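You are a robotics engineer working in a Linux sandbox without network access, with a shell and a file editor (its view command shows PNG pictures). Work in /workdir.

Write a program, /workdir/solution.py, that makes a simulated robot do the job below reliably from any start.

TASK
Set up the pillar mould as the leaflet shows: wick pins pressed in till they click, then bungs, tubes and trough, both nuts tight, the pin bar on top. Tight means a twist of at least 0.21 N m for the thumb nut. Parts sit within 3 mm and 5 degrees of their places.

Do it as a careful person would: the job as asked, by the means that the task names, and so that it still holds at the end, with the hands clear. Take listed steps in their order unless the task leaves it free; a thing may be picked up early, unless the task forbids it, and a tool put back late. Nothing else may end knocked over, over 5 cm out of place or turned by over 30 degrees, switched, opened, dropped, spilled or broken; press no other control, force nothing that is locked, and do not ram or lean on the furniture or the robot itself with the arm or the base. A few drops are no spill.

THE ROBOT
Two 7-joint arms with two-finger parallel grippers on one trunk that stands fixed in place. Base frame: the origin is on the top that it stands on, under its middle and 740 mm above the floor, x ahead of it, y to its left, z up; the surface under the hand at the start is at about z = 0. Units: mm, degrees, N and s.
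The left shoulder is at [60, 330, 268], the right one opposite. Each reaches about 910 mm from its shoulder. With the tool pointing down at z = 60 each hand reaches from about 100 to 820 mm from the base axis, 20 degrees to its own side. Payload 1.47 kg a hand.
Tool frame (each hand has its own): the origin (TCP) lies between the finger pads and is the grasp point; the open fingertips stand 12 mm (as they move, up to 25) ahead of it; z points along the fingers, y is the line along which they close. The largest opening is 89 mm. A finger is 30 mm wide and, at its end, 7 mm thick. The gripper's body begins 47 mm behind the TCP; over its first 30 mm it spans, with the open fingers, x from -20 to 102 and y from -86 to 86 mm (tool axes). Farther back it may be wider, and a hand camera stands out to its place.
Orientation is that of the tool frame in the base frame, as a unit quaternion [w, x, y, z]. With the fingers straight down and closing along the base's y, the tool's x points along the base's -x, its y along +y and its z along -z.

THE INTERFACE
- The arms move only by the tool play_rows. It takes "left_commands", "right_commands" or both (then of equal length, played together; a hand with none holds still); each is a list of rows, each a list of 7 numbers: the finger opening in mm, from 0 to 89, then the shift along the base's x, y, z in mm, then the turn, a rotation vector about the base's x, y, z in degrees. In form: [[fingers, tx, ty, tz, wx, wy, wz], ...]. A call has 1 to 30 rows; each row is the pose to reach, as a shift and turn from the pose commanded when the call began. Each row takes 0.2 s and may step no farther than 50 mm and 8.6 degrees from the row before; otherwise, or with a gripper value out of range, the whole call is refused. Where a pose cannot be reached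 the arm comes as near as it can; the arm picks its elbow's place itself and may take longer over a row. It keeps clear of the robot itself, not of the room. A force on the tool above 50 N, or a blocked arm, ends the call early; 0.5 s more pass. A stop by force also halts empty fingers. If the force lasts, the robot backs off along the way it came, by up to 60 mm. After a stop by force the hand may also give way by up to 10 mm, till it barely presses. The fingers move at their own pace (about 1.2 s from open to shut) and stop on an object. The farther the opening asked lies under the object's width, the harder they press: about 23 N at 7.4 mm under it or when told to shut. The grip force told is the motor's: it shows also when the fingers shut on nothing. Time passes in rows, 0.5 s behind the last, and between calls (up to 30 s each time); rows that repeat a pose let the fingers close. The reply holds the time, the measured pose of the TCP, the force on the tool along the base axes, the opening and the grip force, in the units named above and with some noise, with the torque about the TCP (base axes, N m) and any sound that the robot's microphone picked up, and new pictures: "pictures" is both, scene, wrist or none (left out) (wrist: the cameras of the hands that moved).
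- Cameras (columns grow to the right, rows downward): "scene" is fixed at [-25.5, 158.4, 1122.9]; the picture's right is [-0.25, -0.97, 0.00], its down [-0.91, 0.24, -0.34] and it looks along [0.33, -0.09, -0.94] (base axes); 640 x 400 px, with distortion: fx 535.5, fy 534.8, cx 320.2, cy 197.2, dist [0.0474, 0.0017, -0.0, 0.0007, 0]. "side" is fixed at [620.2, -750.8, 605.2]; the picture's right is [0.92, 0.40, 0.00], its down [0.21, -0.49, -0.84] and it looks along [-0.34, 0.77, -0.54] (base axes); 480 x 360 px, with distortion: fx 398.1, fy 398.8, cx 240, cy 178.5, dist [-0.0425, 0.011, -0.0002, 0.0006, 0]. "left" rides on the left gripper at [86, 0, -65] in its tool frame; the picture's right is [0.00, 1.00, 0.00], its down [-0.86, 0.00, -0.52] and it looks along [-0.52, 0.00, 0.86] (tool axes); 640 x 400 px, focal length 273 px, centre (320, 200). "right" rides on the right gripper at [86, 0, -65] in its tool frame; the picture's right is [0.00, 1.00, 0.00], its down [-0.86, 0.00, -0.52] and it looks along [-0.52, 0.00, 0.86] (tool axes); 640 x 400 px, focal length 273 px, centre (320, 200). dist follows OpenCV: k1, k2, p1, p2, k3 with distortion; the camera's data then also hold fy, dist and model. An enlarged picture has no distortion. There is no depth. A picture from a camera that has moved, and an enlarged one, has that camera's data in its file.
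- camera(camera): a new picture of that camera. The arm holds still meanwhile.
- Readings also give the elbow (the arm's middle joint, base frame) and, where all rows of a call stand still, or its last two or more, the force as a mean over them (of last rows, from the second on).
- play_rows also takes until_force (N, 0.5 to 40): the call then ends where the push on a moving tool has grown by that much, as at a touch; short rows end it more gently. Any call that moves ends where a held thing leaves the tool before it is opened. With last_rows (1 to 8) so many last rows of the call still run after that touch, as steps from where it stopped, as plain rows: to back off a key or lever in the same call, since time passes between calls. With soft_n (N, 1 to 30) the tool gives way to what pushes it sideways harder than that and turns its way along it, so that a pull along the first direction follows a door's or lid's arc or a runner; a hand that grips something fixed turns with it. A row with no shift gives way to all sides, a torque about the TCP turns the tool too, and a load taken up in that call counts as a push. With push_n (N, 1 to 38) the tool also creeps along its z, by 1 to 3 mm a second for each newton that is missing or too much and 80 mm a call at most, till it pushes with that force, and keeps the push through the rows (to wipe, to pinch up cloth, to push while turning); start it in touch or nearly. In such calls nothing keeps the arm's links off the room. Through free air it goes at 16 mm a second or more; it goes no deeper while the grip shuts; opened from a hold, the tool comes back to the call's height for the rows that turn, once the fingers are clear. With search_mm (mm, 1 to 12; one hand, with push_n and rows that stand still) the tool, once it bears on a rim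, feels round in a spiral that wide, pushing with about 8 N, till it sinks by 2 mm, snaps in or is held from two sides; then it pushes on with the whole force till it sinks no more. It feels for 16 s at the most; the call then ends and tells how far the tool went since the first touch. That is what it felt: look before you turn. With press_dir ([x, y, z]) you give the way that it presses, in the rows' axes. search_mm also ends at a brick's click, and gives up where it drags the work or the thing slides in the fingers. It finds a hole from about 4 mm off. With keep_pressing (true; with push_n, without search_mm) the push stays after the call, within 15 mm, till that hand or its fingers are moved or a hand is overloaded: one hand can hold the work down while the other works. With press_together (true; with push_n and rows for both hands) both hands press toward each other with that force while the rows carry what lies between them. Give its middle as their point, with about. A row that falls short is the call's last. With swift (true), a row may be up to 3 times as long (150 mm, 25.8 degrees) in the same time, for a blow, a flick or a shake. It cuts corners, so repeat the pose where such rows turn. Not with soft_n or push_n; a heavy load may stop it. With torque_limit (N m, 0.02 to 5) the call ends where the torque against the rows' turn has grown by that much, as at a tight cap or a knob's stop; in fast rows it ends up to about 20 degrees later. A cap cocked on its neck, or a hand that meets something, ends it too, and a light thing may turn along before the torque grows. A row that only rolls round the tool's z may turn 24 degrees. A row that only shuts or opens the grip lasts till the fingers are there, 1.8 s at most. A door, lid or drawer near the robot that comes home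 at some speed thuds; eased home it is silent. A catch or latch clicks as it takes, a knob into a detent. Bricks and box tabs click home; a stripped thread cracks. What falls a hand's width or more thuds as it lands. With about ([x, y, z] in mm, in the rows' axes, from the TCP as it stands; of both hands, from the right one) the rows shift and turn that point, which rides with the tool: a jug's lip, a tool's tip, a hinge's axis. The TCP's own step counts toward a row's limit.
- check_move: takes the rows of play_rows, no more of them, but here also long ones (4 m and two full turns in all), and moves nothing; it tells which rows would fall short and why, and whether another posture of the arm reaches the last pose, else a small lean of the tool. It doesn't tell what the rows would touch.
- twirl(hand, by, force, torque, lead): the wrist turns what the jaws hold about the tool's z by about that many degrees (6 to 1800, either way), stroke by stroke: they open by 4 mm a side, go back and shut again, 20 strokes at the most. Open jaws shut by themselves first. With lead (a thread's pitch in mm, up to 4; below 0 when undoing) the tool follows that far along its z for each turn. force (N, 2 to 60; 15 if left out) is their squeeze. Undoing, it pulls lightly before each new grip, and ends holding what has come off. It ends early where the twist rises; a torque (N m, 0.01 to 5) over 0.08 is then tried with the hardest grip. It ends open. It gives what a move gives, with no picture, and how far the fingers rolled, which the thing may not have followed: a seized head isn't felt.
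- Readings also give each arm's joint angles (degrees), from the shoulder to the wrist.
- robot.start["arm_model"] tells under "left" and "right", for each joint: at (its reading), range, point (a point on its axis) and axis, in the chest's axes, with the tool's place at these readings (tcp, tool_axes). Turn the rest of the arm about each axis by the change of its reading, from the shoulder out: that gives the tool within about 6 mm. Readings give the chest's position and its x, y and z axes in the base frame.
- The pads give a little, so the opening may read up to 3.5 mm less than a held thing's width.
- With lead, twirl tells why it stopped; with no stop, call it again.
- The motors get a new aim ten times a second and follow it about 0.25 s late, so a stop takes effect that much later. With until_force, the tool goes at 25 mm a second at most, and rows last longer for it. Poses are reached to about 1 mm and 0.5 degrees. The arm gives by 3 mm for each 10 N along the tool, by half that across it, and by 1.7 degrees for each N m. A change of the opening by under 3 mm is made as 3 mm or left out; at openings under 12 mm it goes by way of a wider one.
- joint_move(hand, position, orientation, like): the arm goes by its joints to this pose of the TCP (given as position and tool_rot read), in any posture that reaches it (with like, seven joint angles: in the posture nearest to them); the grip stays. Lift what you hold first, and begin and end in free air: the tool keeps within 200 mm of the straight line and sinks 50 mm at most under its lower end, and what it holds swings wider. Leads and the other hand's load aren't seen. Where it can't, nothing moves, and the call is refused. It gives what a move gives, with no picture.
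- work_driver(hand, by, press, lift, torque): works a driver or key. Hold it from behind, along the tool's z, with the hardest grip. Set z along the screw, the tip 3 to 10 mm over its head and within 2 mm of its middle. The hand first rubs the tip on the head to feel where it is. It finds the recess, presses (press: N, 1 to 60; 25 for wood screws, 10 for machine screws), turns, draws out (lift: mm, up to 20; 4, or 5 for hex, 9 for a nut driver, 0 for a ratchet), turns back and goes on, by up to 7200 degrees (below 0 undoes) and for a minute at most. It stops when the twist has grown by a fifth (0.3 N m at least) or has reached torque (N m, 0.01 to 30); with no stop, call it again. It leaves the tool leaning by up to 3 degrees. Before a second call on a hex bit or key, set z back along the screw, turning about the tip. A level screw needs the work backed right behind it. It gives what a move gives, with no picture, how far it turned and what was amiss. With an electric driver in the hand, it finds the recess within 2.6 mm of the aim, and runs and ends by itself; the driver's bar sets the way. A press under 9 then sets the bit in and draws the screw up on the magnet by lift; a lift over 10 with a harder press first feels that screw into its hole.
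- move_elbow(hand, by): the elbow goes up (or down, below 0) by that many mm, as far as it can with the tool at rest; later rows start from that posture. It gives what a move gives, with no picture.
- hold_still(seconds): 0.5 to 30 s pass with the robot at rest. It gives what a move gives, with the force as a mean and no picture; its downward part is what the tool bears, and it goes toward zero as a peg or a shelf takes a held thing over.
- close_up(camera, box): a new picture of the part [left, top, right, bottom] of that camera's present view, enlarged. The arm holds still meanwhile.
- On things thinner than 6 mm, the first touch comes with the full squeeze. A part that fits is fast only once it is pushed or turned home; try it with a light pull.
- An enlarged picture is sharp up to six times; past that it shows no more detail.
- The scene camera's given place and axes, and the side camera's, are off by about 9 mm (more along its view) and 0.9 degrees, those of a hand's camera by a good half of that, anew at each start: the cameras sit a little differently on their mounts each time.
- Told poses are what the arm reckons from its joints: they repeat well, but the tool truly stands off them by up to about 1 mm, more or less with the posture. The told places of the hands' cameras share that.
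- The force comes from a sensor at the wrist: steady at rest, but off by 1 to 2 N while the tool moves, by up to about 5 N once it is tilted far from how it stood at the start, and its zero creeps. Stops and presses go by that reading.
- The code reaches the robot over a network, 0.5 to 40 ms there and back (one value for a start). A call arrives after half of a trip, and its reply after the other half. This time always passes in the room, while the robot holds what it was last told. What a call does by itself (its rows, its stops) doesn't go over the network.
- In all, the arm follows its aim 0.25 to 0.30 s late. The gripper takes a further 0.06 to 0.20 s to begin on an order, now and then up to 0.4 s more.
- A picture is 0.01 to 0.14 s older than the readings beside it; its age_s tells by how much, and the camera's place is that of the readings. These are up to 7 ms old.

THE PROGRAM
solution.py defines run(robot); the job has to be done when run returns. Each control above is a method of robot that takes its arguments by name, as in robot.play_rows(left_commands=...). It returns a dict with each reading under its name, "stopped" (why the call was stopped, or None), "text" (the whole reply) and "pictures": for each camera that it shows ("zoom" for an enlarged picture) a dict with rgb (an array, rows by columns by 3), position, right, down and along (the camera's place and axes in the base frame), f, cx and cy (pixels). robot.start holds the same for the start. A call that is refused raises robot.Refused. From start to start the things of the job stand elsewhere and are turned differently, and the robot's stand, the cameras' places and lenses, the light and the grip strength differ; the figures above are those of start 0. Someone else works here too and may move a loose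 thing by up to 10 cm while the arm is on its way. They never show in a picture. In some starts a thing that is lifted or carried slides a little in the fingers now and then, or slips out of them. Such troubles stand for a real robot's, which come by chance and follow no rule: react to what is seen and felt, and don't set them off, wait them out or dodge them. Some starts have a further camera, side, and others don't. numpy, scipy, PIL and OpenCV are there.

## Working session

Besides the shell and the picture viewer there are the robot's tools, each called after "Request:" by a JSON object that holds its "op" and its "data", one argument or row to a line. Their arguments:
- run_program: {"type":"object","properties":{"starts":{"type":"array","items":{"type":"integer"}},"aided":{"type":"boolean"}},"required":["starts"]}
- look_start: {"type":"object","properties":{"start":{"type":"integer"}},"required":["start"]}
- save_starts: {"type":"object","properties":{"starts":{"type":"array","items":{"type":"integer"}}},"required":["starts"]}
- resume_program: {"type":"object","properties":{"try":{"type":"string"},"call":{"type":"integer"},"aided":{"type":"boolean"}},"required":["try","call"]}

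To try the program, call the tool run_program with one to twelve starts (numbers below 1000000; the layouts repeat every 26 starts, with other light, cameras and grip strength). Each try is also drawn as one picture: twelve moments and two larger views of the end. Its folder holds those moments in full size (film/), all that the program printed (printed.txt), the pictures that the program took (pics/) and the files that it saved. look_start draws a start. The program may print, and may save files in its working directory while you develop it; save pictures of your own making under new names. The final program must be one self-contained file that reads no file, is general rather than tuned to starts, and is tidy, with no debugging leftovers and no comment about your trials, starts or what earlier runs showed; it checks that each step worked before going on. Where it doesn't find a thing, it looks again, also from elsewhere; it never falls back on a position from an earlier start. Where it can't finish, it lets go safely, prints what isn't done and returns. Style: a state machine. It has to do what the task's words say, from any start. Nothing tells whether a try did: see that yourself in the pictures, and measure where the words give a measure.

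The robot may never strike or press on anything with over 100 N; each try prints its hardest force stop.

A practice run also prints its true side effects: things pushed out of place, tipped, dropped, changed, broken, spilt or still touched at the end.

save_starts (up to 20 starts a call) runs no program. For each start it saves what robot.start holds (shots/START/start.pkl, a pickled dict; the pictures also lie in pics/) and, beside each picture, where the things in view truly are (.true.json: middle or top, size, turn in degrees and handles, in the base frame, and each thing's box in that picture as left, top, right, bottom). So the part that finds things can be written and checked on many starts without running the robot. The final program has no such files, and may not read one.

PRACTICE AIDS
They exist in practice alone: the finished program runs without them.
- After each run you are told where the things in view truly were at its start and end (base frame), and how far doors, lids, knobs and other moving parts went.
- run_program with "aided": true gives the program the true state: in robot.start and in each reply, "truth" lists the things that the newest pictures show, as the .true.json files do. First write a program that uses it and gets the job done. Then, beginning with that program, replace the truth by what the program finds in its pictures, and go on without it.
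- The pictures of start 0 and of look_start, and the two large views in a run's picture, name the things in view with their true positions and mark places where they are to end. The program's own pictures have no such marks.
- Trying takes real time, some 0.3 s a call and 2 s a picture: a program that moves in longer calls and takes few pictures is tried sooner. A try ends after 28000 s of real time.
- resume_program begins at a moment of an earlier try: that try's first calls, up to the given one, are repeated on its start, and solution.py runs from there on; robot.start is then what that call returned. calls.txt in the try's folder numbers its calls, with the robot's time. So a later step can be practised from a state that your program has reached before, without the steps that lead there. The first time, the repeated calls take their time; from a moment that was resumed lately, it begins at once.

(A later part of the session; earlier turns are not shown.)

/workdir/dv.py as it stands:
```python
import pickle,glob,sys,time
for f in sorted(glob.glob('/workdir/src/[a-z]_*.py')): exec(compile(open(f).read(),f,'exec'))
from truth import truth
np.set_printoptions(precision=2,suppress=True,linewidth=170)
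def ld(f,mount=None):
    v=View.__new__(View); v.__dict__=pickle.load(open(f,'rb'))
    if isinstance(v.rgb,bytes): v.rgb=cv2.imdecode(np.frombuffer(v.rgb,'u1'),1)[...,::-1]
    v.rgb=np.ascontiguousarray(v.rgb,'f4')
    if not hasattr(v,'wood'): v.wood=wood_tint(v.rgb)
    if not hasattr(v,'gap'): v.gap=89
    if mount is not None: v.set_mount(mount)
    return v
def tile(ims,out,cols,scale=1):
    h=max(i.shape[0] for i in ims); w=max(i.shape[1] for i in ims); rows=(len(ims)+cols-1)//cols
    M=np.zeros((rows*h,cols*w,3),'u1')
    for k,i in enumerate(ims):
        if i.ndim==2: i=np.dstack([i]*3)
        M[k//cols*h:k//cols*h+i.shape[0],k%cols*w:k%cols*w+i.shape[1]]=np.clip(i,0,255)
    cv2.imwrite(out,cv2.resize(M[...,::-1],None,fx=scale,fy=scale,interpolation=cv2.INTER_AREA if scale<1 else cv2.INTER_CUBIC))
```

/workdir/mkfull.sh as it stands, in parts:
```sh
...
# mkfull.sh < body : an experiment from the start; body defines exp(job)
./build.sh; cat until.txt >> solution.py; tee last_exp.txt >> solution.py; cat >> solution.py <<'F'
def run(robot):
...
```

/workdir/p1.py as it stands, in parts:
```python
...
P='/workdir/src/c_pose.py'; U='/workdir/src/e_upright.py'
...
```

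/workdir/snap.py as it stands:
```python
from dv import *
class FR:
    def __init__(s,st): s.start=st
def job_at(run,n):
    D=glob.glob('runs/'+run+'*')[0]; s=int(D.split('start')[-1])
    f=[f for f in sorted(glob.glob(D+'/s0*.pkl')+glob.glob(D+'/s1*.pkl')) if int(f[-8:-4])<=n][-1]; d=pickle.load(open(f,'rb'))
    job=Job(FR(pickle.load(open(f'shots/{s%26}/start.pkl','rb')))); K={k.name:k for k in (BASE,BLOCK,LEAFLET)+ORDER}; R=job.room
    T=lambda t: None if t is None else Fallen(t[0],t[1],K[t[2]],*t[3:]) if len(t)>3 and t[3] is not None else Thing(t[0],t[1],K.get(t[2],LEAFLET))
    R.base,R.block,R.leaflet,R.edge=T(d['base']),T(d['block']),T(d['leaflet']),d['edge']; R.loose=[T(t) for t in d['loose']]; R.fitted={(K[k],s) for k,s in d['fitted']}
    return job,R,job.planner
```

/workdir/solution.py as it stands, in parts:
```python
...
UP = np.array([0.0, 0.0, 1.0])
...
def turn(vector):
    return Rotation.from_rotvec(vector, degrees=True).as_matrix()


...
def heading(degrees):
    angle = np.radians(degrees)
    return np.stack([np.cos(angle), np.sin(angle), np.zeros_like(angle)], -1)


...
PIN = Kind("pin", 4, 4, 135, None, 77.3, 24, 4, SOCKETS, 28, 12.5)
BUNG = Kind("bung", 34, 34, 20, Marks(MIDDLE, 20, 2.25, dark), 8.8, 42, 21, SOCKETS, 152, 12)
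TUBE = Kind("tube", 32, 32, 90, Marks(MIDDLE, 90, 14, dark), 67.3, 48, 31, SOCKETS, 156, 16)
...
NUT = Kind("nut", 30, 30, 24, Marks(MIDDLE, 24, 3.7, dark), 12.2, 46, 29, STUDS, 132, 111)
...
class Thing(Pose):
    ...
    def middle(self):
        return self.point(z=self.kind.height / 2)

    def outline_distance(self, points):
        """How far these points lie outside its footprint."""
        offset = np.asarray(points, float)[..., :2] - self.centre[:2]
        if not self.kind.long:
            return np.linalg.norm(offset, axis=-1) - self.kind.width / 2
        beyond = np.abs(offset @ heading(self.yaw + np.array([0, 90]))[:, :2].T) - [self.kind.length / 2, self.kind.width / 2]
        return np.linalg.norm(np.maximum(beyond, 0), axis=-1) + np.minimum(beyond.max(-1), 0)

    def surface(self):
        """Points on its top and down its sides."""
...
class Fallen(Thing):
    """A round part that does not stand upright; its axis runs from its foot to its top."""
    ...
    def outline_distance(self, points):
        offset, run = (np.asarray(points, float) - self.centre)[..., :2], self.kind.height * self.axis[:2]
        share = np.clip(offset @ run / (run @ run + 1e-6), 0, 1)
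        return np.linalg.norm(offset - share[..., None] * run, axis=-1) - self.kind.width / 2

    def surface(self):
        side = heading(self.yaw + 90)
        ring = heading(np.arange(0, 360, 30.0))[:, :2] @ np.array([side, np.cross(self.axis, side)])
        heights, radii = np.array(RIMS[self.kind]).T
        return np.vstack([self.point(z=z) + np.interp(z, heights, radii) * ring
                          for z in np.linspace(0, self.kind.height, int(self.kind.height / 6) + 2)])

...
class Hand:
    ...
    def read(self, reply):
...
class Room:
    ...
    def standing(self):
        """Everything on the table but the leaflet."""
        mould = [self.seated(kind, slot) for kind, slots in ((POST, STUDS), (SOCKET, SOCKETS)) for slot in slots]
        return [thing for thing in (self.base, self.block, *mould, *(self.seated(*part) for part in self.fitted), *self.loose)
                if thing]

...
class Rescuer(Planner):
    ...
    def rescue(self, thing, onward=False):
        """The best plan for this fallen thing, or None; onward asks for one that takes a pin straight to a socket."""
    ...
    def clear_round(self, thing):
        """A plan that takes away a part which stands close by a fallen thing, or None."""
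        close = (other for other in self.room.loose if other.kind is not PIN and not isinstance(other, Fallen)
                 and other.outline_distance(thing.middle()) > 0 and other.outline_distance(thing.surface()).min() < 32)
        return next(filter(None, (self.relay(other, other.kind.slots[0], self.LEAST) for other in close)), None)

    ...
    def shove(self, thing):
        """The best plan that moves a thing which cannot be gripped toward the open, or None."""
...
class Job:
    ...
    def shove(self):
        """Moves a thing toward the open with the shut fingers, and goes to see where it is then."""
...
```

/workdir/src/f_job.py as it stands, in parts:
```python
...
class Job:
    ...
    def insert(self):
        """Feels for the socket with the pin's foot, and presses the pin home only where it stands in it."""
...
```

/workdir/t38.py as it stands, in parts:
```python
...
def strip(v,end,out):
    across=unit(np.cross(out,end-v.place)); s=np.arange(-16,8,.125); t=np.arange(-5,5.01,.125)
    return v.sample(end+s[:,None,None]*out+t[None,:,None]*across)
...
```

```bash
cd /workdir; (timeout 400 python3 t7.py 0 1 2 3 4 5 6 7 8 9 10 11 12 > o1.txt 2>&1 & timeout 400 python3 t7.py 13 14 15 16 17 18 19 20 21 22 23 24 25 > o2.txt 2>&1; wait); cat o1.txt o2.txt | cut -c1-200 | tail -30
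```

```text
0 pi: l l-15 l-15 l-15 l-15|bu: l l l l l-30/10>145 l|tu: l r r r r-15>105 r|tr: l|nu:|ba: l 10s
1 pi: r r r-15 l-30 l-30|bu: r r l l l|tu: r r r r-15>93 r r-15>75 r|tr: r|nu: r r|ba: r 11s
2 pi: BARl>13 l l l l l|bu: l l l l l+15>107 l|tu: l l l r r|tr: l|nu:|ba: l 5s
3 pi: l l l l l|bu: l l l l+30>139 l l-15>52 l|tu: BARl/3>106 l l l r r|tr: l-15|nu:|ba: l 10s
4 pi: r-15 l-30 l-30 r-30 l-30|bu: r l l l l+30>126 l|tu: r r r r-15>57 r r-15>71 r|tr: r|nu:|ba: r 16s
5 pi: l l l l l|bu: l l l l l-15>88 l|tu: l l r r r|tr: l|nu:|ba: l 4s
6 pi: BARl>20 l l l l l|bu: l l l l-30>147 l l-30>129 l|tu: l l l r l|tr: l/10|nu:|ba: l 4s
7 pi: r r r l-15 l-15|bu: r l l l-30>91 r l-15>36 l|tu: r r r r r-15>87 r|tr: r|nu:|ba: r/9 11s
8 pi: BARl>23 l+15 l+15 l+15 l+15/10 l+15|bu: l l l l l+30/8>247 l|tu: r r r r r-15>96 r|tr: l|nu:|ba: l 11s
9 pi: l l l l l|bu: l l l l-15>68 l l-15>131 l|tu: l r r r r|tr: l|nu:|ba: l 6s
10 pi: l l l l l-15|bu: l l l l+15>109 l l+30>148 l|tu: l r r r r-15>91 r|tr: l|nu:|ba: r 11s
11 pi: TROUGHl/7>10 l l l l l|bu: l l l l+30>189 l l+30/5>211 l|tu: r r r r r-15>108 r|tr: l|nu:|ba: l/7 12s
12 pi: l l l-15 l-15 l-15|bu: l l l l l-15/9>72 l|tu: l r r r r+15>130 r|tr: r/9|nu:|ba: r/9 9s
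13 pi: TROUGHl/7>17 l l l l l|bu: l l l l+15>218 l l-15/6>31 l|tu: l l l r r+15>121 r|tr: l|nu:|ba: l 10s
14 pi: l l l l l|bu: l l l l+30>148 l l-30>124 l|tu: TROUGHl/4>15 l r r r r|tr: l|nu:|ba: l 12s
15 pi: r r r-15 l-30/8 l+30|bu: r r l l l-15>84 l|tu: BARr/3>107 r r r r r-15>110 r|tr: r|nu:|ba: r 15s
16 pi: l l l l l-15|bu: l l l+30>281 l l-30>144 l l-15>61 l|tu: l l r r r+30>151 l|tr: l/8|nu:|ba: l-15/9 11s
17 pi: BARl>10 l l l l-15 l-15|bu: l l l+30>144 l l+30>146 l l-15>105 l|tu: l l l r r|tr: l|nu:|ba: l 13s
18 pi: TROUGHl-15/8>80 l l l l l|bu: l l l l l-15>106 l|tu: l l r r-15>58 l r-15>89 l|tr: l|nu:|ba: l/8 7s
19 pi: l l l l l-15|bu: r l l r/9 l-30>91 r|tu: r r r r-30/6>157 r r+30/10>160 r|tr: r|nu:|ba: r 11s
20 pi: BARr>9 l l l l l|bu: l l l l l+30>126 l|tu: l r r-15>74 l r+15>131 r r-15>54 r|tr: l|nu:|ba: r 11s
21 pi: l+15/10 l-15/7 l+15 l+30 l-30/9|bu: l l l l l|tu: r r r r FAIL[array([ 539., -219.])]|tr: l|nu:|ba: r/10 14s
22 pi: r l-15 l-15 l-15 l-15|bu: l l l l-30>210 l l-15>89 l|tu: r r r r r-30>146 r|tr: r|nu:|ba: r 14s
23 pi: l l l l l|bu: l l l l-30>148 l l+30/6>162 l|tu: r r r r-15>69 r r+15>125 r|tr: l|nu:|ba: l 11s
24 pi: l l l l l-15|bu: l l l l l+30>172 l|tu: l l l r r|tr: l-15|nu:|ba: l 6s
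25 pi: l l l l l|bu: l l l-30>177 l l-15>389 l l+30>43 l|tu: r r r r-15>89 r r+15>231 r|tr: l|nu:|ba: r 12s
```

```bash
cd /workdir; cat > build.sh <<'E'
#!/bin/bash
# build.sh [snapshot.pkl]  -> solution.py with the debugging harness;  build.sh final -> clean
cd /workdir; python3 -c "
import glob
open('solution.py','w').write('\n\n\n'.join(open(f).read().strip('\n') for f in sorted(glob.glob('src/[a-z]_*.py')))+'\n')"
[ "$1" = final ] && exit
cat dbg2.py >> solution.py
python3 -c "import sys; print('RESUME =', repr(open(sys.argv[1],'rb').read()) if len(sys.argv)>1 else None)" $1 >> solution.py
E
cat mkfull.sh; cat > t66.py <<'E'
from snap import *
import traceback
rng=np.random.default_rng(int(sys.argv[1])); t0=time.time(); res=Counter()
runs=[d[5:] for d in glob.glob('runs/058_start*')]
while time.time()-t0<100:
    run=rng.choice(runs); J,R,P=job_at(run,int(rng.integers(120,600)))
    kind=[PIN,BUNG,TUBE,NUT][rng.integers(4)]; tilt=rng.choice([rng.uniform(0,40),rng.uniform(40,180)]); yaw=rng.uniform(0,360)
    ax=turn(tilt*heading(yaw+90))@UP; u=Fallen(np.array([rng.uniform(100,560),rng.uniform(R.edge-1100,R.edge),0.]),yaw,kind,ax,1.0); u.centre[2]-=u.surface()[:,2].min()
    if min(o.outline_distance(u.surface()).min() for o in R.standing())<1: continue
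    R.loose.append(u); t=time.time()
    try:
        p=P.rescue(u) or P.clear_round(u) or P.shove(u); res[kind.name,tilt<40,type(p).__name__]+=1
        if time.time()-t>20: print('slow',kind.name,u.middle(),round(tilt),round(time.time()-t))
    except Exception as e: print(run,kind.name,u.middle(),tilt,repr(e)[:100],traceback.format_exc().split('\n')[-5:-2])
print(sorted(res.items()))
E
(timeout 200 python3 t66.py 1 2>&1 | tail -8 | cut -c1-900 & timeout 200 python3 t66.py 2 2>&1 | tail -8 | cut -c1-900; wait)
```

```text
#!/bin/bash
# mkfull.sh < body : an experiment from the start; body defines exp(job)
./build.sh; cat until.txt >> solution.py; tee last_exp.txt >> solution.py; cat >> solution.py <<'F'
def run(robot):
    job=Job(Spy(robot)); exp(job); log('END real %.0f'%(_t.time()-job.robot.t0))
F
slow pin [435.41 366.14  14.12] 100 36
slow pin [259.46 666.94  28.23] 113 25
[(('bung', np.False_, 'Rescue'), 5), (('bung', np.True_, 'Rescue'), 1), (('nut', np.False_, 'Plan'), 1), (('nut', np.False_, 'Rescue'), 5), (('nut', np.True_, 'Rescue'), 1), (('pin', np.False_, 'Rescue'), 1), (('pin', np.False_, 'Shove'), 1), (('pin', np.True_, 'Rescue'), 2), (('pin', np.True_, 'Shove'), 1), (('tube', np.False_, 'Rescue'), 1), (('tube', np.True_, 'Rescue'), 1)]
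slow pin [ 405.75 -288.69   57.96] 33 43
slow pin [512.64 483.46  48.43] 46 37
[(('bung', np.False_, 'Rescue'), 1), (('bung', np.True_, 'Rescue'), 2), (('pin', np.False_, 'Shove'), 1), (('pin', np.True_, 'NoneType'), 1), (('pin', np.True_, 'Plan'), 1), (('pin', np.True_, 'Rescue'), 1), (('tube', np.False_, 'Rescue'), 1), (('tube', np.True_, 'Rescue'), 1)]
```

```bash
cd /workdir; (echo "SEED=1; CAP=4500; RATES={}"; cat inject.txt) | ./mkfull.sh; python3 -m py_compile solution.py && python3 -c "import solution; print('ok')"; rm -rf src_v7; cp -r src src_v7
```

```text
Traceback (most recent call last):
  File "<string>", line 1, in <module>
    import solution; print('ok')
    ^^^^^^^^^^^^^^^
  File "/workdir/solution.py", line 2352, in <module>
    START=int(os.getcwd().split('start')[-1]); _rng=np.random.default_rng(START+SEED); DOOM=[None]; CLOCK=[0]
ValueError: invalid literal for int() with base 10: '/workdir'
```

```bash
mkdir -p /tmp/x_start1 && cd /tmp/x_start1 && PYTHONPATH=/workdir python3 -c "import solution; print('ok', solution.CAP)"
```

```text
Traceback (most recent call last):
  File "<string>", line 1, in <module>
    import solution; print('ok', solution.CAP)
    ^^^^^^^^^^^^^^^
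  File "/workdir/solution.py", line 13, in <module>
    import cv2
ModuleNotFoundError: No module named 'cv2'
```

```bash
cd /tmp/x_start1 && python3 -c "import sys; sys.path.insert(0,'/workdir'); import solution; print('ok', solution.CAP)"
```

```text
ok 4500
```

Request:
{"op": "run_program", "data": {
  "starts": [157,159,160,162,165,166,169,170,173,176,178,180]
}}

```text
start 157: the program ran to its end; ended at 1442 s after 684 calls; force stops 0; side effects: none; picture: runs/059_start157/film.png
truly, at the start (base frame, mm): mould base middle [337.0, -126.0, 63.0], turned -88.0 degrees; bung middle [344.0, 147.0, 10.0], turned 65.0 degrees; mould tube middle [342.0, -572.0, 45.0], turned -28.0 degrees; bung middle [493.0, 337.0, 10.0], turned 61.0 degrees; mould tube middle [118.0, -154.0, 45.0], turned 142.0 degrees; bung middle [465.0, 249.0, 10.0], turned 50.0 degrees; mould tube middle [409.0, -354.0, 45.0], turned 60.0 degrees; bung middle [151.0, -77.0, 10.0], turned -18.0 degrees; mould tube middle [287.0, -458.0, 45.0], turned 16.0 degrees; bung middle [404.0, 361.0, 10.0], turned -131.0 degrees; mould tube middle [222.0, -347.0, 45.0], turned -137.0 degrees; pouring trough middle [218.0, -100.0, 8.0], turned -91.0 degrees; pin bar middle [445.0, -89.0, 8.0], turned -87.0 degrees; wick pin middle [150.0, 226.0, 74.0], turned 82.0 degrees; wick pin middle [145.0, 186.0, 74.0], turned 82.0 degrees; thumb nut middle [421.0, -423.0, 12.0], turned -95.0 degrees
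truly, at the end (base frame, mm): mould base middle [338.0, -126.0, 63.0], turned -88.0 degrees; bung middle [341.0, -226.0, 22.0], turned 73.0 degrees; mould tube middle [338.0, -127.0, 61.0], turned 79.0 degrees; bung middle [338.0, -127.0, 22.0], turned 10.0 degrees; mould tube middle [342.0, -227.0, 61.0], turned -6.0 degrees; bung middle [339.0, -176.0, 22.0], turned 11.0 degrees; mould tube middle [334.0, -27.0, 61.0], turned 122.0 degrees; bung middle [334.0, -27.0, 22.0], turned 47.0 degrees; mould tube middle [336.0, -77.0, 61.0], turned 108.0 degrees; bung middle [336.0, -77.0, 22.0], turned 158.0 degrees; mould tube middle [339.0, -177.0, 61.0], turned 76.0 degrees; pouring trough middle [338.0, -127.0, 114.0], turned -88.0 degrees; pin bar middle [339.0, -127.0, 130.0], turned -88.0 degrees; wick pin middle [336.0, -76.0, 80.0], turned -89.0 degrees; wick pin middle [338.0, -126.0, 80.0], turned 92.0 degrees; wick pin middle [339.0, -176.0, 80.0], turned -132.0 degrees
The mould is set up.

start 159: the program ran to its end; ended at 2222 s after 1114 calls; force stops 0; side effects: none; picture: runs/059_start159/film.png
truly, at the start (base frame, mm): mould base middle [330.0, 200.0, 63.0], turned -90.0 degrees; bung middle [352.0, 648.0, 10.0], turned 41.0 degrees; mould tube middle [420.0, 141.0, 45.0], turned -95.0 degrees; bung middle [137.0, 521.0, 10.0], turned -58.0 degrees; mould tube middle [463.0, 21.0, 45.0], turned -94.0 degrees; bung middle [317.0, 564.0, 10.0], turned 102.0 degrees; mould tube middle [118.0, -31.0, 45.0], turned -158.0 degrees; bung middle [434.0, 370.0, 10.0], turned 106.0 degrees; mould tube middle [442.0, -114.0, 45.0], turned 156.0 degrees; bung middle [135.0, 425.0, 10.0], turned 118.0 degrees; mould tube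 middle [406.0, -260.0, 45.0], turned 42.0 degrees; pouring trough middle [220.0, 198.0, 8.0], turned -85.0 degrees; pin bar middle [472.0, 196.0, 8.0], turned 92.0 degrees; wick pin middle [257.0, 615.0, 74.0], turned 90.0 degrees; wick pin middle [257.0, 575.0, 74.0], turned 90.0 degrees; wick pin middle [260.0, 533.0, 74.0], turned 90.0 degrees
truly, at the end (base frame, mm): mould base middle [330.0, 200.0, 63.0], turned -90.0 degrees; bung middle [330.0, 200.0, 22.0], turned -66.0 degrees; mould tube middle [331.0, 301.0, 61.0], turned -128.0 degrees; bung middle [330.0, 300.0, 22.0], turned -34.0 degrees; mould tube middle [330.0, 251.0, 61.0], turned -125.0 degrees; mould tube middle [330.0, 200.0, 61.0], turned -143.0 degrees; bung middle [330.0, 100.0, 22.0], turned 63.0 degrees; mould tube middle [331.0, 151.0, 61.0], turned -121.0 degrees; bung middle [330.0, 250.0, 22.0], turned -12.0 degrees; mould tube middle [330.0, 100.0, 61.0], turned 87.0 degrees; pouring trough middle [331.0, 200.0, 114.0], turned 90.0 degrees; pin bar middle [331.0, 199.0, 130.0], turned 90.0 degrees; wick pin middle [330.0, 250.0, 80.0], turned -24.0 degrees; wick pin middle [330.0, 150.0, 80.0], turned -24.0 degrees; wick pin middle [330.0, 300.0, 80.0], turned -24.0 degrees; wick pin middle [330.0, 100.0, 80.0], turned -27.0 degrees
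The pin slipped out of the fingers.
The bung slipped out of the fingers.
The tube slipped out of the fingers.
The mould is set up.

start 160: the program ran to its end; ended at 1955 s after 978 calls; force stops 0; side effects: none; picture: runs/059_start160/film.png
truly, at the start (base frame, mm): mould base middle [339.0, -92.0, 63.0], turned -90.0 degrees; bung middle [405.0, 411.0, 10.0], turned -57.0 degrees; mould tube middle [482.0, -349.0, 45.0], turned 12.0 degrees; bung middle [452.0, 41.0, 10.0], turned 121.0 degrees; mould tube middle [107.0, -135.0, 45.0], turned 14.0 degrees; bung middle [456.0, 102.0, 10.0], turned -89.0 degrees; mould tube middle [238.0, -386.0, 45.0], turned -45.0 degrees; bung middle [381.0, 137.0, 10.0], turned -175.0 degrees; mould tube middle [344.0, -331.0, 45.0], turned 22.0 degrees; bung middle [185.0, 335.0, 10.0], turned 151.0 degrees; mould tube middle [526.0, -534.0, 45.0], turned 16.0 degrees; pouring trough middle [227.0, -148.0, 8.0], turned -91.0 degrees; pin bar middle [448.0, -180.0, 8.0], turned -103.0 degrees; wick pin middle [203.0, 236.0, 74.0], turned 56.0 degrees; wick pin middle [180.0, 202.0, 74.0], turned 56.0 degrees; wick pin middle [159.0, 166.0, 74.0], turned 56.0 degrees
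truly, at the end (base frame, mm): mould base middle [339.0, -92.0, 63.0], turned -90.0 degrees; bung middle [339.0, -42.0, 22.0], turned -141.0 degrees; mould tube middle [339.0, -42.0, 61.0], turned 84.0 degrees; bung middle [337.0, -192.0, 22.0], turned 122.0 degrees; mould tube middle [338.0, -142.0, 61.0], turned -136.0 degrees; bung middle [338.0, -142.0, 22.0], turned -84.0 degrees; mould tube middle [337.0, -192.0, 61.0], turned 179.0 degrees; bung middle [338.0, -93.0, 22.0], turned 72.0 degrees; mould tube middle [339.0, 8.0, 61.0], turned 111.0 degrees; bung middle [339.0, 8.0, 22.0], turned 47.0 degrees; mould tube middle [338.0, -92.0, 61.0], turned 105.0 degrees; pouring trough middle [339.0, -92.0, 114.0], turned -91.0 degrees; pin bar middle [339.0, -93.0, 130.0], turned -91.0 degrees; wick pin middle [339.0, 8.0, 80.0], turned -89.0 degrees; wick pin middle [338.0, -142.0, 80.0], turned 151.0 degrees; wick pin middle [339.0, -92.0, 80.0], turned -140.0 degrees
The bung slipped out of the fingers.
The nut slipped out of the fingers.
The nut slipped out of the fingers.
The mould is set up.

start 162: the program ran to its end; ended at 1712 s after 853 calls; force stops 0; side effects: none; picture: runs/059_start162/film.png
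truly, at the start (base frame, mm): mould base middle [333.0, 200.0, 63.0], turned -90.0 degrees; bung middle [105.0, 581.0, 10.0], turned 2.0 degrees; mould tube middle [439.0, -29.0, 45.0], turned -151.0 degrees; bung middle [515.0, 473.0, 10.0], turned -144.0 degrees; mould tube middle [451.0, -122.0, 45.0], turned 116.0 degrees; bung middle [411.0, 661.0, 10.0], turned -12.0 degrees; mould tube middle [181.0, -67.0, 45.0], turned -78.0 degrees; bung middle [118.0, 221.0, 10.0], turned 67.0 degrees; mould tube middle [289.0, -80.0, 45.0], turned -56.0 degrees; bung middle [145.0, 425.0, 10.0], turned 134.0 degrees; mould tube middle [243.0, -143.0, 45.0], turned -106.0 degrees; pouring trough middle [230.0, 189.0, 8.0], turned -90.0 degrees; pin bar middle [420.0, 142.0, 8.0], turned -90.0 degrees; wick pin middle [267.0, 623.0, 74.0], turned 108.0 degrees; wick pin middle [279.0, 584.0, 74.0], turned 108.0 degrees; wick pin middle [295.0, 546.0, 74.0], turned 108.0 degrees
truly, at the end (base frame, mm): mould base middle [333.0, 200.0, 63.0], turned -90.0 degrees; bung middle [333.0, 151.0, 22.0], turned -139.0 degrees; mould tube middle [334.0, 300.0, 61.0], turned -166.0 degrees; bung middle [333.0, 101.0, 22.0], turned 169.0 degrees; mould tube middle [332.0, 150.0, 61.0], turned 146.0 degrees; bung middle [333.0, 200.0, 22.0], turned -121.0 degrees; mould tube middle [333.0, 200.0, 61.0], turned -64.0 degrees; bung middle [334.0, 250.0, 22.0], turned -123.0 degrees; mould tube middle [334.0, 251.0, 61.0], turned -55.0 degrees; bung middle [334.0, 300.0, 22.0], turned -37.0 degrees; mould tube middle [333.0, 101.0, 61.0], turned -91.0 degrees; pouring trough middle [334.0, 199.0, 114.0], turned -90.0 degrees; pin bar middle [334.0, 199.0, 130.0], turned -90.0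 degrees; wick pin middle [333.0, 200.0, 80.0], turned 9.0 degrees; wick pin middle [334.0, 250.0, 80.0], turned -25.0 degrees; wick pin middle [333.0, 150.0, 80.0], turned -27.0 degrees
The mould is set up.

start 165: the program ran to its end; ended at 2155 s after 1086 calls; force stops 0; side effects: none; picture: runs/059_start165/film.png
truly, at the start (base frame, mm): mould base middle [315.0, 85.0, 63.0], turned -85.0 degrees; bung middle [512.0, 493.0, 10.0], turned 28.0 degrees; mould tube middle [473.0, -304.0, 45.0], turned -100.0 degrees; bung middle [89.0, 497.0, 10.0], turned 146.0 degrees; mould tube middle [322.0, -327.0, 45.0], turned 123.0 degrees; bung middle [447.0, 580.0, 10.0], turned 138.0 degrees; mould tube middle [452.0, 21.0, 45.0], turned 176.0 degrees; bung middle [320.0, 313.0, 10.0], turned -4.0 degrees; mould tube middle [347.0, -237.0, 45.0], turned 150.0 degrees; bung middle [257.0, 310.0, 10.0], turned 139.0 degrees; mould tube middle [442.0, -200.0, 45.0], turned 55.0 degrees; pouring trough middle [124.0, -87.0, 8.0], turned 95.0 degrees; pin bar middle [505.0, 366.0, 8.0], turned -12.0 degrees; wick pin middle [296.0, 549.0, 74.0], turned 81.0 degrees; wick pin middle [289.0, 509.0, 74.0], turned 81.0 degrees; wick pin middle [286.0, 468.0, 74.0], turned 81.0 degrees
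truly, at the end (base frame, mm): mould base middle [314.0, 85.0, 63.0], turned -85.0 degrees; bung middle [323.0, -14.0, 22.0], turned -51.0 degrees; mould tube middle [323.0, -14.0, 61.0], turned -36.0 degrees; bung middle [306.0, 185.0, 22.0], turned -128.0 degrees; mould tube middle [318.0, 36.0, 61.0], turned -172.0 degrees; bung middle [318.0, 36.0, 22.0], turned 171.0 degrees; mould tube middle [306.0, 185.0, 61.0], turned 166.0 degrees; bung middle [314.0, 86.0, 22.0], turned 17.0 degrees; mould tube middle [314.0, 85.0, 61.0], turned -160.0 degrees; bung middle [310.0, 135.0, 22.0], turned 171.0 degrees; mould tube middle [310.0, 135.0, 61.0], turned 105.0 degrees; pouring trough middle [314.0, 85.0, 114.0], turned 95.0 degrees; pin bar middle [315.0, 85.0, 130.0], turned -85.0 degrees; wick pin middle [314.0, 85.0, 80.0], turned -17.0 degrees; wick pin middle [310.0, 135.0, 80.0], turned -23.0 degrees; wick pin middle [318.0, 36.0, 80.0], turned -21.0 degrees
The bung slipped out of the fingers.
The trough slipped out of the fingers.
The mould is set up.

start 166: the program ran to its end; ended at 1716 s after 848 calls; force stops 0; side effects: none; picture: runs/059_start166/film.png
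truly, at the start (base frame, mm): mould base middle [348.0, 58.0, 63.0], turned -82.0 degrees; bung middle [155.0, 372.0, 10.0], turned -117.0 degrees; mould tube middle [461.0, 189.0, 45.0], turned -79.0 degrees; bung middle [402.0, 481.0, 10.0], turned -27.0 degrees; mould tube middle [374.0, -363.0, 45.0], turned -24.0 degrees; bung middle [92.0, 179.0, 10.0], turned -121.0 degrees; mould tube middle [211.0, -266.0, 45.0], turned -153.0 degrees; bung middle [480.0, 492.0, 10.0], turned -150.0 degrees; mould tube middle [250.0, -181.0, 45.0], turned -159.0 degrees; bung middle [396.0, 405.0, 10.0], turned -159.0 degrees; mould tube middle [376.0, -181.0, 45.0], turned -130.0 degrees; pouring trough middle [228.0, 80.0, 8.0], turned -89.0 degrees; pin bar middle [464.0, -166.0, 8.0], turned 95.0 degrees; wick pin middle [262.0, 545.0, 74.0], turned 79.0 degrees; wick pin middle [255.0, 505.0, 74.0], turned 79.0 degrees; wick pin middle [250.0, 464.0, 74.0], turned 79.0 degrees
truly, at the end (base frame, mm): mould base middle [348.0, 58.0, 63.0], turned -82.0 degrees; bung middle [334.0, 157.0, 22.0], turned -179.0 degrees; mould tube middle [333.0, 158.0, 61.0], turned -116.0 degrees; bung middle [355.0, 8.0, 22.0], turned -105.0 degrees; mould tube middle [355.0, 7.0, 61.0], turned 45.0 degrees; bung middle [341.0, 108.0, 22.0], turned -96.0 degrees; mould tube middle [363.0, -41.0, 61.0], turned -178.0 degrees; bung middle [348.0, 58.0, 22.0], turned 162.0 degrees; mould tube middle [348.0, 58.0, 61.0], turned -136.0 degrees; bung middle [362.0, -41.0, 22.0], turned 143.0 degrees; mould tube middle [341.0, 108.0, 61.0], turned -96.0 degrees; pouring trough middle [348.0, 58.0, 114.0], turned -82.0 degrees; pin bar middle [348.0, 59.0, 130.0], turned 98.0 degrees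; wick pin middle [341.0, 107.0, 80.0], turned -19.0 degrees; wick pin middle [355.0, 8.0, 80.0], turned -20.0 degrees; wick pin middle [334.0, 157.0, 80.0], turned -17.0 degrees
The bung slipped out of the fingers.
The mould is set up.

start 169: the program ran to its end; ended at 1451 s after 712 calls; force stops 0; side effects: none; picture: runs/059_start169/film.png
truly, at the start (base frame, mm): mould base middle [325.0, 96.0, 63.0], turned -89.0 degrees; bung middle [472.0, 265.0, 10.0], turned -85.0 degrees; mould tube middle [472.0, 69.0, 45.0], turned -35.0 degrees; bung middle [142.0, 195.0, 10.0], turned -162.0 degrees; mould tube middle [479.0, -108.0, 45.0], turned -122.0 degrees; bung middle [464.0, 463.0, 10.0], turned 113.0 degrees; mould tube middle [172.0, -252.0, 45.0], turned -64.0 degrees; bung middle [373.0, 419.0, 10.0], turned 169.0 degrees; mould tube middle [412.0, 121.0, 45.0], turned 6.0 degrees; bung middle [410.0, 350.0, 10.0], turned -2.0 degrees; mould tube middle [238.0, -133.0, 45.0], turned -170.0 degrees; pouring trough middle [230.0, 80.0, 8.0], turned -91.0 degrees; pin bar middle [128.0, -1.0, 8.0], turned -94.0 degrees; wick pin middle [198.0, 528.0, 74.0], turned 111.0 degrees; wick pin middle [212.0, 490.0, 74.0], turned 111.0 degrees; wick pin middle [229.0, 452.0, 74.0], turned 111.0 degrees
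truly, at the end (base frame, mm): mould base middle [324.0, 96.0, 63.0], turned -89.0 degrees; bung middle [326.0, -4.0, 22.0], turned -109.0 degrees; mould tube middle [323.0, 147.0, 61.0], turned -65.0 degrees; bung middle [323.0, 196.0, 22.0], turned -54.0 degrees; mould tube middle [326.0, 46.0, 61.0], turned -91.0 degrees; bung middle [323.0, 146.0, 22.0], turned 44.0 degrees; mould tube middle [326.0, -4.0, 61.0], turned -63.0 degrees; bung middle [325.0, 96.0, 22.0], turned 97.0 degrees; mould tube middle [323.0, 196.0, 61.0], turned -23.0 degrees; bung middle [326.0, 46.0, 22.0], turned -60.0 degrees; mould tube middle [325.0, 96.0, 61.0], turned -154.0 degrees; pouring trough middle [324.0, 96.0, 114.0], turned -89.0 degrees; pin bar middle [324.0, 96.0, 130.0], turned -89.0 degrees; wick pin middle [324.0, 96.0, 80.0], turned 13.0 degrees; wick pin middle [324.0, 146.0, 80.0], turned -23.0 degrees; wick pin middle [325.0, 46.0, 80.0], turned -23.0 degrees
The mould is set up.

start 170: the program ran to its end; ended at 1497 s after 735 calls; force stops 0; side effects: none; picture: runs/059_start170/film.png
truly, at the start (base frame, mm): mould base middle [327.0, 69.0, 63.0], turned -89.0 degrees; bung middle [444.0, 469.0, 10.0], turned 162.0 degrees; mould tube middle [263.0, -171.0, 45.0], turned 179.0 degrees; bung middle [527.0, 374.0, 10.0], turned -61.0 degrees; mould tube middle [133.0, 40.0, 45.0], turned 161.0 degrees; bung middle [464.0, 289.0, 10.0], turned 106.0 degrees; mould tube middle [434.0, -186.0, 45.0], turned -18.0 degrees; bung middle [192.0, 377.0, 10.0], turned -92.0 degrees; mould tube middle [421.0, -353.0, 45.0], turned -160.0 degrees; bung middle [160.0, 288.0, 10.0], turned 16.0 degrees; mould tube middle [442.0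, -98.0, 45.0], turned 76.0 degrees; pouring trough middle [235.0, 100.0, 8.0], turned -90.0 degrees; pin bar middle [436.0, 78.0, 8.0], turned 82.0 degrees; wick pin middle [355.0, 539.0, 74.0], turned 80.0 degrees; wick pin middle [347.0, 499.0, 74.0], turned 80.0 degrees; wick pin middle [342.0, 458.0, 74.0], turned 80.0 degrees
truly, at the end (base frame, mm): mould base middle [327.0, 70.0, 63.0], turned -89.0 degrees; bung middle [327.0, 70.0, 22.0], turned 93.0 degrees; mould tube middle [327.0, 70.0, 61.0], turned -164.0 degrees; bung middle [328.0, 19.0, 22.0], turned -120.0 degrees; mould tube middle [325.0, 170.0, 61.0], turned 177.0 degrees; bung middle [329.0, -30.0, 22.0], turned 14.0 degrees; mould tube middle [327.0, 18.0, 61.0], turned 29.0 degrees; bung middle [325.0, 170.0, 22.0], turned -105.0 degrees; mould tube middle [329.0, -31.0, 61.0], turned -98.0 degrees; bung middle [325.0, 120.0, 22.0], turned -129.0 degrees; mould tube middle [325.0, 120.0, 61.0], turned 108.0 degrees; pouring trough middle [326.0, 70.0, 114.0], turned -89.0 degrees; pin bar middle [327.0, 70.0, 130.0], turned 91.0 degrees; wick pin middle [327.0, 70.0, 80.0], turned -18.0 degrees; wick pin middle [326.0, 120.0, 80.0], turned -26.0 degrees; wick pin middle [328.0, 20.0, 80.0], turned -27.0 degrees
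The mould is set up.

start 173: the program ran to its end; ended at 1168 s after 629 calls; force stops 0; side effects: none; picture: runs/059_start173/film.png
truly, at the start (base frame, mm): mould base middle [344.0, 191.0, 63.0], turned -95.0 degrees; bung middle [124.0, 227.0, 10.0], turned 143.0 degrees; mould tube middle [379.0, -271.0, 45.0], turned 90.0 degrees; bung middle [155.0, 393.0, 10.0], turned -169.0 degrees; mould tube middle [92.0, 51.0, 45.0], turned -25.0 degrees; bung middle [169.0, 618.0, 10.0], turned 112.0 degrees; mould tube middle [502.0, -119.0, 45.0], turned 117.0 degrees; bung middle [478.0, 532.0, 10.0], turned -138.0 degrees; mould tube middle [392.0, -148.0, 45.0], turned -24.0 degrees; bung middle [80.0, 497.0, 10.0], turned -111.0 degrees; mould tube middle [255.0, -187.0, 45.0], turned 152.0 degrees; pouring trough middle [222.0, 119.0, 8.0], turned -84.0 degrees; pin bar middle [443.0, 230.0, 8.0], turned -92.0 degrees; wick pin middle [221.0, 515.0, 74.0], turned 92.0 degrees; wick pin middle [223.0, 475.0, 74.0], turned 92.0 degrees; wick pin middle [227.0, 433.0, 74.0], turned 92.0 degrees
truly, at the end (base frame, mm): mould base middle [344.0, 191.0, 63.0], turned -95.0 degrees; bung middle [340.0, 141.0, 22.0], turned 169.0 degrees; mould tube middle [379.0, -271.0, 45.0], turned 90.0 degrees; bung middle [348.0, 241.0, 22.0], turned -133.0 degrees; mould tube middle [92.0, 51.0, 45.0], turned -25.0 degrees; bung middle [336.0, 91.0, 22.0], turned -20.0 degrees; mould tube middle [502.0, -119.0, 45.0], turned 117.0 degrees; bung middle [339.0, 60.0, 26.0], turned -125.0 degrees; mould tube middle [392.0, -148.0, 45.0], turned -24.0 degrees; bung middle [344.0, 191.0, 22.0], turned -14.0 degrees; mould tube middle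 [255.0, -187.0, 45.0], turned 152.0 degrees; pouring trough middle [222.0, 119.0, 8.0], turned -84.0 degrees; pin bar middle [442.0, 230.0, 8.0], turned -92.0 degrees; wick pin middle [340.0, 141.0, 80.0], turned -27.0 degrees; wick pin middle [352.0, 290.0, 80.0], turned -29.0 degrees; wick pin middle [336.0, 91.0, 80.0], turned -35.0 degrees
The bung slipped out of the fingers.
The bung slipped out of the fingers.
Stopped: finding a bung within reach for +100 did not work
Not done: bung at +100, tube at -100, tube at -50, tube at +0, tube at +50, tube at +100, trough at +0, nut at -160, nut at +160, bar at +0

start 176: the program ran to its end; ended at 1643 s after 804 calls; force stops 0; side effects: none; picture: runs/059_start176/film.png
truly, at the start (base frame, mm): mould base middle [334.0, 2.0, 63.0], turned -94.0 degrees; bung middle [409.0, 358.0, 10.0], turned 116.0 degrees; mould tube middle [91.0, -49.0, 45.0], turned 120.0 degrees; bung middle [478.0, 312.0, 10.0], turned 56.0 degrees; mould tube middle [129.0, -215.0, 45.0], turned -116.0 degrees; bung middle [392.0, 266.0, 10.0], turned 38.0 degrees; mould tube middle [103.0, -152.0, 45.0], turned 137.0 degrees; bung middle [97.0, 207.0, 10.0], turned 14.0 degrees; mould tube middle [344.0, -308.0, 45.0], turned -94.0 degrees; bung middle [448.0, 180.0, 10.0], turned -82.0 degrees; mould tube middle [258.0, -332.0, 45.0], turned -176.0 degrees; pouring trough middle [229.0, 22.0, 8.0], turned -91.0 degrees; pin bar middle [428.0, -28.0, 8.0], turned -94.0 degrees; wick pin middle [274.0, 388.0, 74.0], turned 109.0 degrees; wick pin middle [287.0, 350.0, 74.0], turned 109.0 degrees; wick pin middle [303.0, 312.0, 74.0], turned 109.0 degrees
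truly, at the end (base frame, mm): mould base middle [333.0, 2.0, 63.0], turned -94.0 degrees; bung middle [337.0, 51.0, 22.0], turned 46.0 degrees; mould tube middle [339.0, 102.0, 61.0], turned 115.0 degrees; bung middle [332.0, 2.0, 22.0], turned -9.0 degrees; mould tube middle [330.0, -48.0, 61.0], turned -120.0 degrees; bung middle [330.0, -48.0, 22.0], turned -16.0 degrees; mould tube middle [332.0, 2.0, 61.0], turned -153.0 degrees; bung middle [340.0, 102.0, 22.0], turned -5.0 degrees; mould tube middle [336.0, 50.0, 61.0], turned -38.0 degrees; bung middle [326.0, -98.0, 22.0], turned -106.0 degrees; mould tube middle [326.0, -99.0, 61.0], turned 14.0 degrees; pouring trough middle [332.0, 2.0, 114.0], turned -94.0 degrees; pin bar middle [332.0, 2.0, 130.0], turned -94.0 degrees; wick pin middle [333.0, 2.0, 80.0], turned 26.0 degrees; wick pin middle [337.0, 51.0, 80.0], turned 83.0 degrees; wick pin middle [330.0, -48.0, 80.0], turned 84.0 degrees
The mould is set up.

start 178: the program ran to its end; ended at 1689 s after 816 calls; force stops 0; side effects: none; picture: runs/059_start178/film.png
truly, at the start (base frame, mm): mould base middle [340.0, -79.0, 63.0], turned -91.0 degrees; bung middle [240.0, 415.0, 10.0], turned 128.0 degrees; mould tube middle [406.0, -520.0, 45.0], turned 151.0 degrees; bung middle [423.0, 348.0, 10.0], turned -52.0 degrees; mould tube middle [439.0, -225.0, 45.0], turned -169.0 degrees; bung middle [339.0, 377.0, 10.0], turned 168.0 degrees; mould tube middle [406.0, -418.0, 45.0], turned -47.0 degrees; bung middle [397.0, 181.0, 10.0], turned 81.0 degrees; mould tube middle [162.0, -270.0, 45.0], turned 26.0 degrees; bung middle [120.0, 210.0, 10.0], turned 81.0 degrees; mould tube middle [235.0, -596.0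, 45.0], turned -75.0 degrees; pouring trough middle [152.0, -58.0, 8.0], turned 72.0 degrees; pin bar middle [455.0, -50.0, 8.0], turned -86.0 degrees; wick pin middle [268.0, 330.0, 74.0], turned 90.0 degrees; wick pin middle [268.0, 290.0, 74.0], turned 90.0 degrees; wick pin middle [271.0, 248.0, 74.0], turned 90.0 degrees
truly, at the end (base frame, mm): mould base middle [340.0, -79.0, 63.0], turned -91.0 degrees; bung middle [342.0, 21.0, 22.0], turned -20.0 degrees; mould tube middle [339.0, -78.0, 61.0], turned -115.0 degrees; bung middle [339.0, -129.0, 22.0], turned -112.0 degrees; mould tube middle [341.0, 21.0, 61.0], turned -125.0 degrees; bung middle [340.0, -78.0, 22.0], turned 105.0 degrees; mould tube middle [341.0, -29.0, 61.0], turned 28.0 degrees; bung middle [339.0, -179.0, 22.0], turned 44.0 degrees; mould tube middle [338.0, -180.0, 61.0], turned -166.0 degrees; bung middle [341.0, -28.0, 22.0], turned 59.0 degrees; mould tube middle [338.0, -129.0, 61.0], turned 44.0 degrees; pouring trough middle [340.0, -78.0, 114.0], turned 89.0 degrees; pin bar middle [341.0, -78.0, 130.0], turned -91.0 degrees; wick pin middle [340.0, -79.0, 80.0], turned 121.0 degrees; wick pin middle [341.0, -29.0, 80.0], turned 28.0 degrees; wick pin middle [339.0, -129.0, 80.0], turned -94.0 degrees
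The mould is set up.

start 180: the program ran to its end; ended at 1430 s after 696 calls; force stops 0; side effects: none; picture: runs/059_start180/film.png
truly, at the start (base frame, mm): mould base middle [339.0, 162.0, 63.0], turned -86.0 degrees; bung middle [364.0, 617.0, 10.0], turned 47.0 degrees; mould tube middle [295.0, -309.0, 45.0], turned 126.0 degrees; bung middle [161.0, 272.0, 10.0], turned 44.0 degrees; mould tube middle [79.0, -69.0, 45.0], turned 1.0 degrees; bung middle [353.0, 391.0, 10.0], turned -173.0 degrees; mould tube middle [243.0, -36.0, 45.0], turned -145.0 degrees; bung middle [289.0, 563.0, 10.0], turned 72.0 degrees; mould tube middle [374.0, -86.0, 45.0], turned -64.0 degrees; bung middle [447.0, 455.0, 10.0], turned 103.0 degrees; mould tube middle [452.0, -193.0, 45.0], turned 133.0 degrees; pouring trough middle [235.0, 200.0, 8.0], turned -90.0 degrees; pin bar middle [454.0, 211.0, 8.0], turned -95.0 degrees; wick pin middle [197.0, 618.0, 74.0], turned 64.0 degrees; wick pin middle [180.0, 582.0, 74.0], turned 64.0 degrees; wick pin middle [164.0, 544.0, 74.0], turned 64.0 degrees
truly, at the end (base frame, mm): mould base middle [339.0, 163.0, 63.0], turned -86.0 degrees; bung middle [338.0, 163.0, 22.0], turned -59.0 degrees; mould tube middle [347.0, 62.0, 61.0], turned -169.0 degrees; bung middle [331.0, 262.0, 22.0], turned 3.0 degrees; mould tube middle [338.0, 163.0, 61.0], turned 20.0 degrees; bung middle [335.0, 212.0, 22.0], turned -162.0 degrees; mould tube middle [331.0, 262.0, 61.0], turned -140.0 degrees; bung middle [343.0, 112.0, 22.0], turned -20.0 degrees; mould tube middle [334.0, 212.0, 61.0], turned -59.0 degrees; bung middle [347.0, 63.0, 22.0], turned 31.0 degrees; mould tube middle [343.0,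 112.0, 61.0], turned -177.0 degrees; pouring trough middle [339.0, 162.0, 114.0], turned 95.0 degrees; pin bar middle [338.0, 162.0, 130.0], turned -85.0 degrees; wick pin middle [335.0, 212.0, 80.0], turned -23.0 degrees; wick pin middle [343.0, 113.0, 80.0], turned -87.0 degrees; wick pin middle [331.0, 262.0, 80.0], turned -87.0 degrees
The mould is set up.
```

```bash
cd /workdir; for d in runs/059_start*; do echo "$d snaps $(grep -o "heard: [^']*" $d/spy.txt | grep -o snap | wc -l) pops $(grep -o "heard: [^']*" $d/spy.txt | grep -o pop | wc -l) tight $(grep -c 'rose to the torque' $d/spy.txt) leant $(grep -c 'leant' $d/spy.txt) blocked $(grep -c 'was blocked' $d/spy.txt) thuds $(grep -c 'thud' $d/spy.txt) crack $(grep -c 'crack' $d/spy.txt) $(grep -o 'END real.*' $d/spy.txt)"; done; grep -h "leant\|was blocked" runs/059_start*/spy.txt | cut -c1-260 | head; ./brief.sh 059_start173 | tail -9 | cut -c1-700
```

```text
runs/059_start157 snaps 5 pops 0 tight 2 leant 0 blocked 0 thuds 4 crack 0 END real 2772
runs/059_start159 snaps 5 pops 0 tight 2 leant 0 blocked 0 thuds 6 crack 0 END real 3935
runs/059_start160 snaps 5 pops 0 tight 2 leant 0 blocked 0 thuds 5 crack 0 END real 3552
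runs/059_start162 snaps 5 pops 0 tight 2 leant 0 blocked 0 thuds 4 crack 0 END real 3359
runs/059_start165 snaps 5 pops 0 tight 2 leant 0 blocked 0 thuds 6 crack 0 END real 3831
runs/059_start166 snaps 9 pops 4 tight 2 leant 0 blocked 0 thuds 4 crack 0 END real 3294
runs/059_start169 snaps 6 pops 1 tight 2 leant 0 blocked 0 thuds 2 crack 0 END real 2876
runs/059_start170 snaps 5 pops 0 tight 2 leant 0 blocked 0 thuds 4 crack 0 END real 3027
runs/059_start173 snaps 6 pops 1 tight 0 leant 0 blocked 0 thuds 5 crack 0 END real 1930
runs/059_start176 snaps 5 pops 0 tight 2 leant 0 blocked 0 thuds 5 crack 0 END real 3257
runs/059_start178 snaps 5 pops 0 tight 2 leant 0 blocked 0 thuds 5 crack 0 END real 3264
runs/059_start180 snaps 5 pops 0 tight 2 leant 0 blocked 0 thuds 5 crack 0 END real 2799
350: bung 0 r (347 55) lean-38 T72.9 p {locate bung [376, 379, 382] 337,90,22/0 339,60,26/110}
382: bung 0 l (160 392) lean30 RELAY T36.0
407: bung 0 l (290 446) THUD, THUD@424 LEFT@424 {locate bung [439, 442, 445] 476,230,10/0}
445: bung 0 l (86 496) lean-15 RELAY T35.7
471: bung 0 l (165 558) [approach->choose]
477: bung 0 l (166 562) THUD@500
503: bung 50 l (476 230) lean-15 RELAY T35.2
526: bung 50 l (468 406) [approach->choose]
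530: bung 50 l (471 409) THUD@553 END real 1930
```

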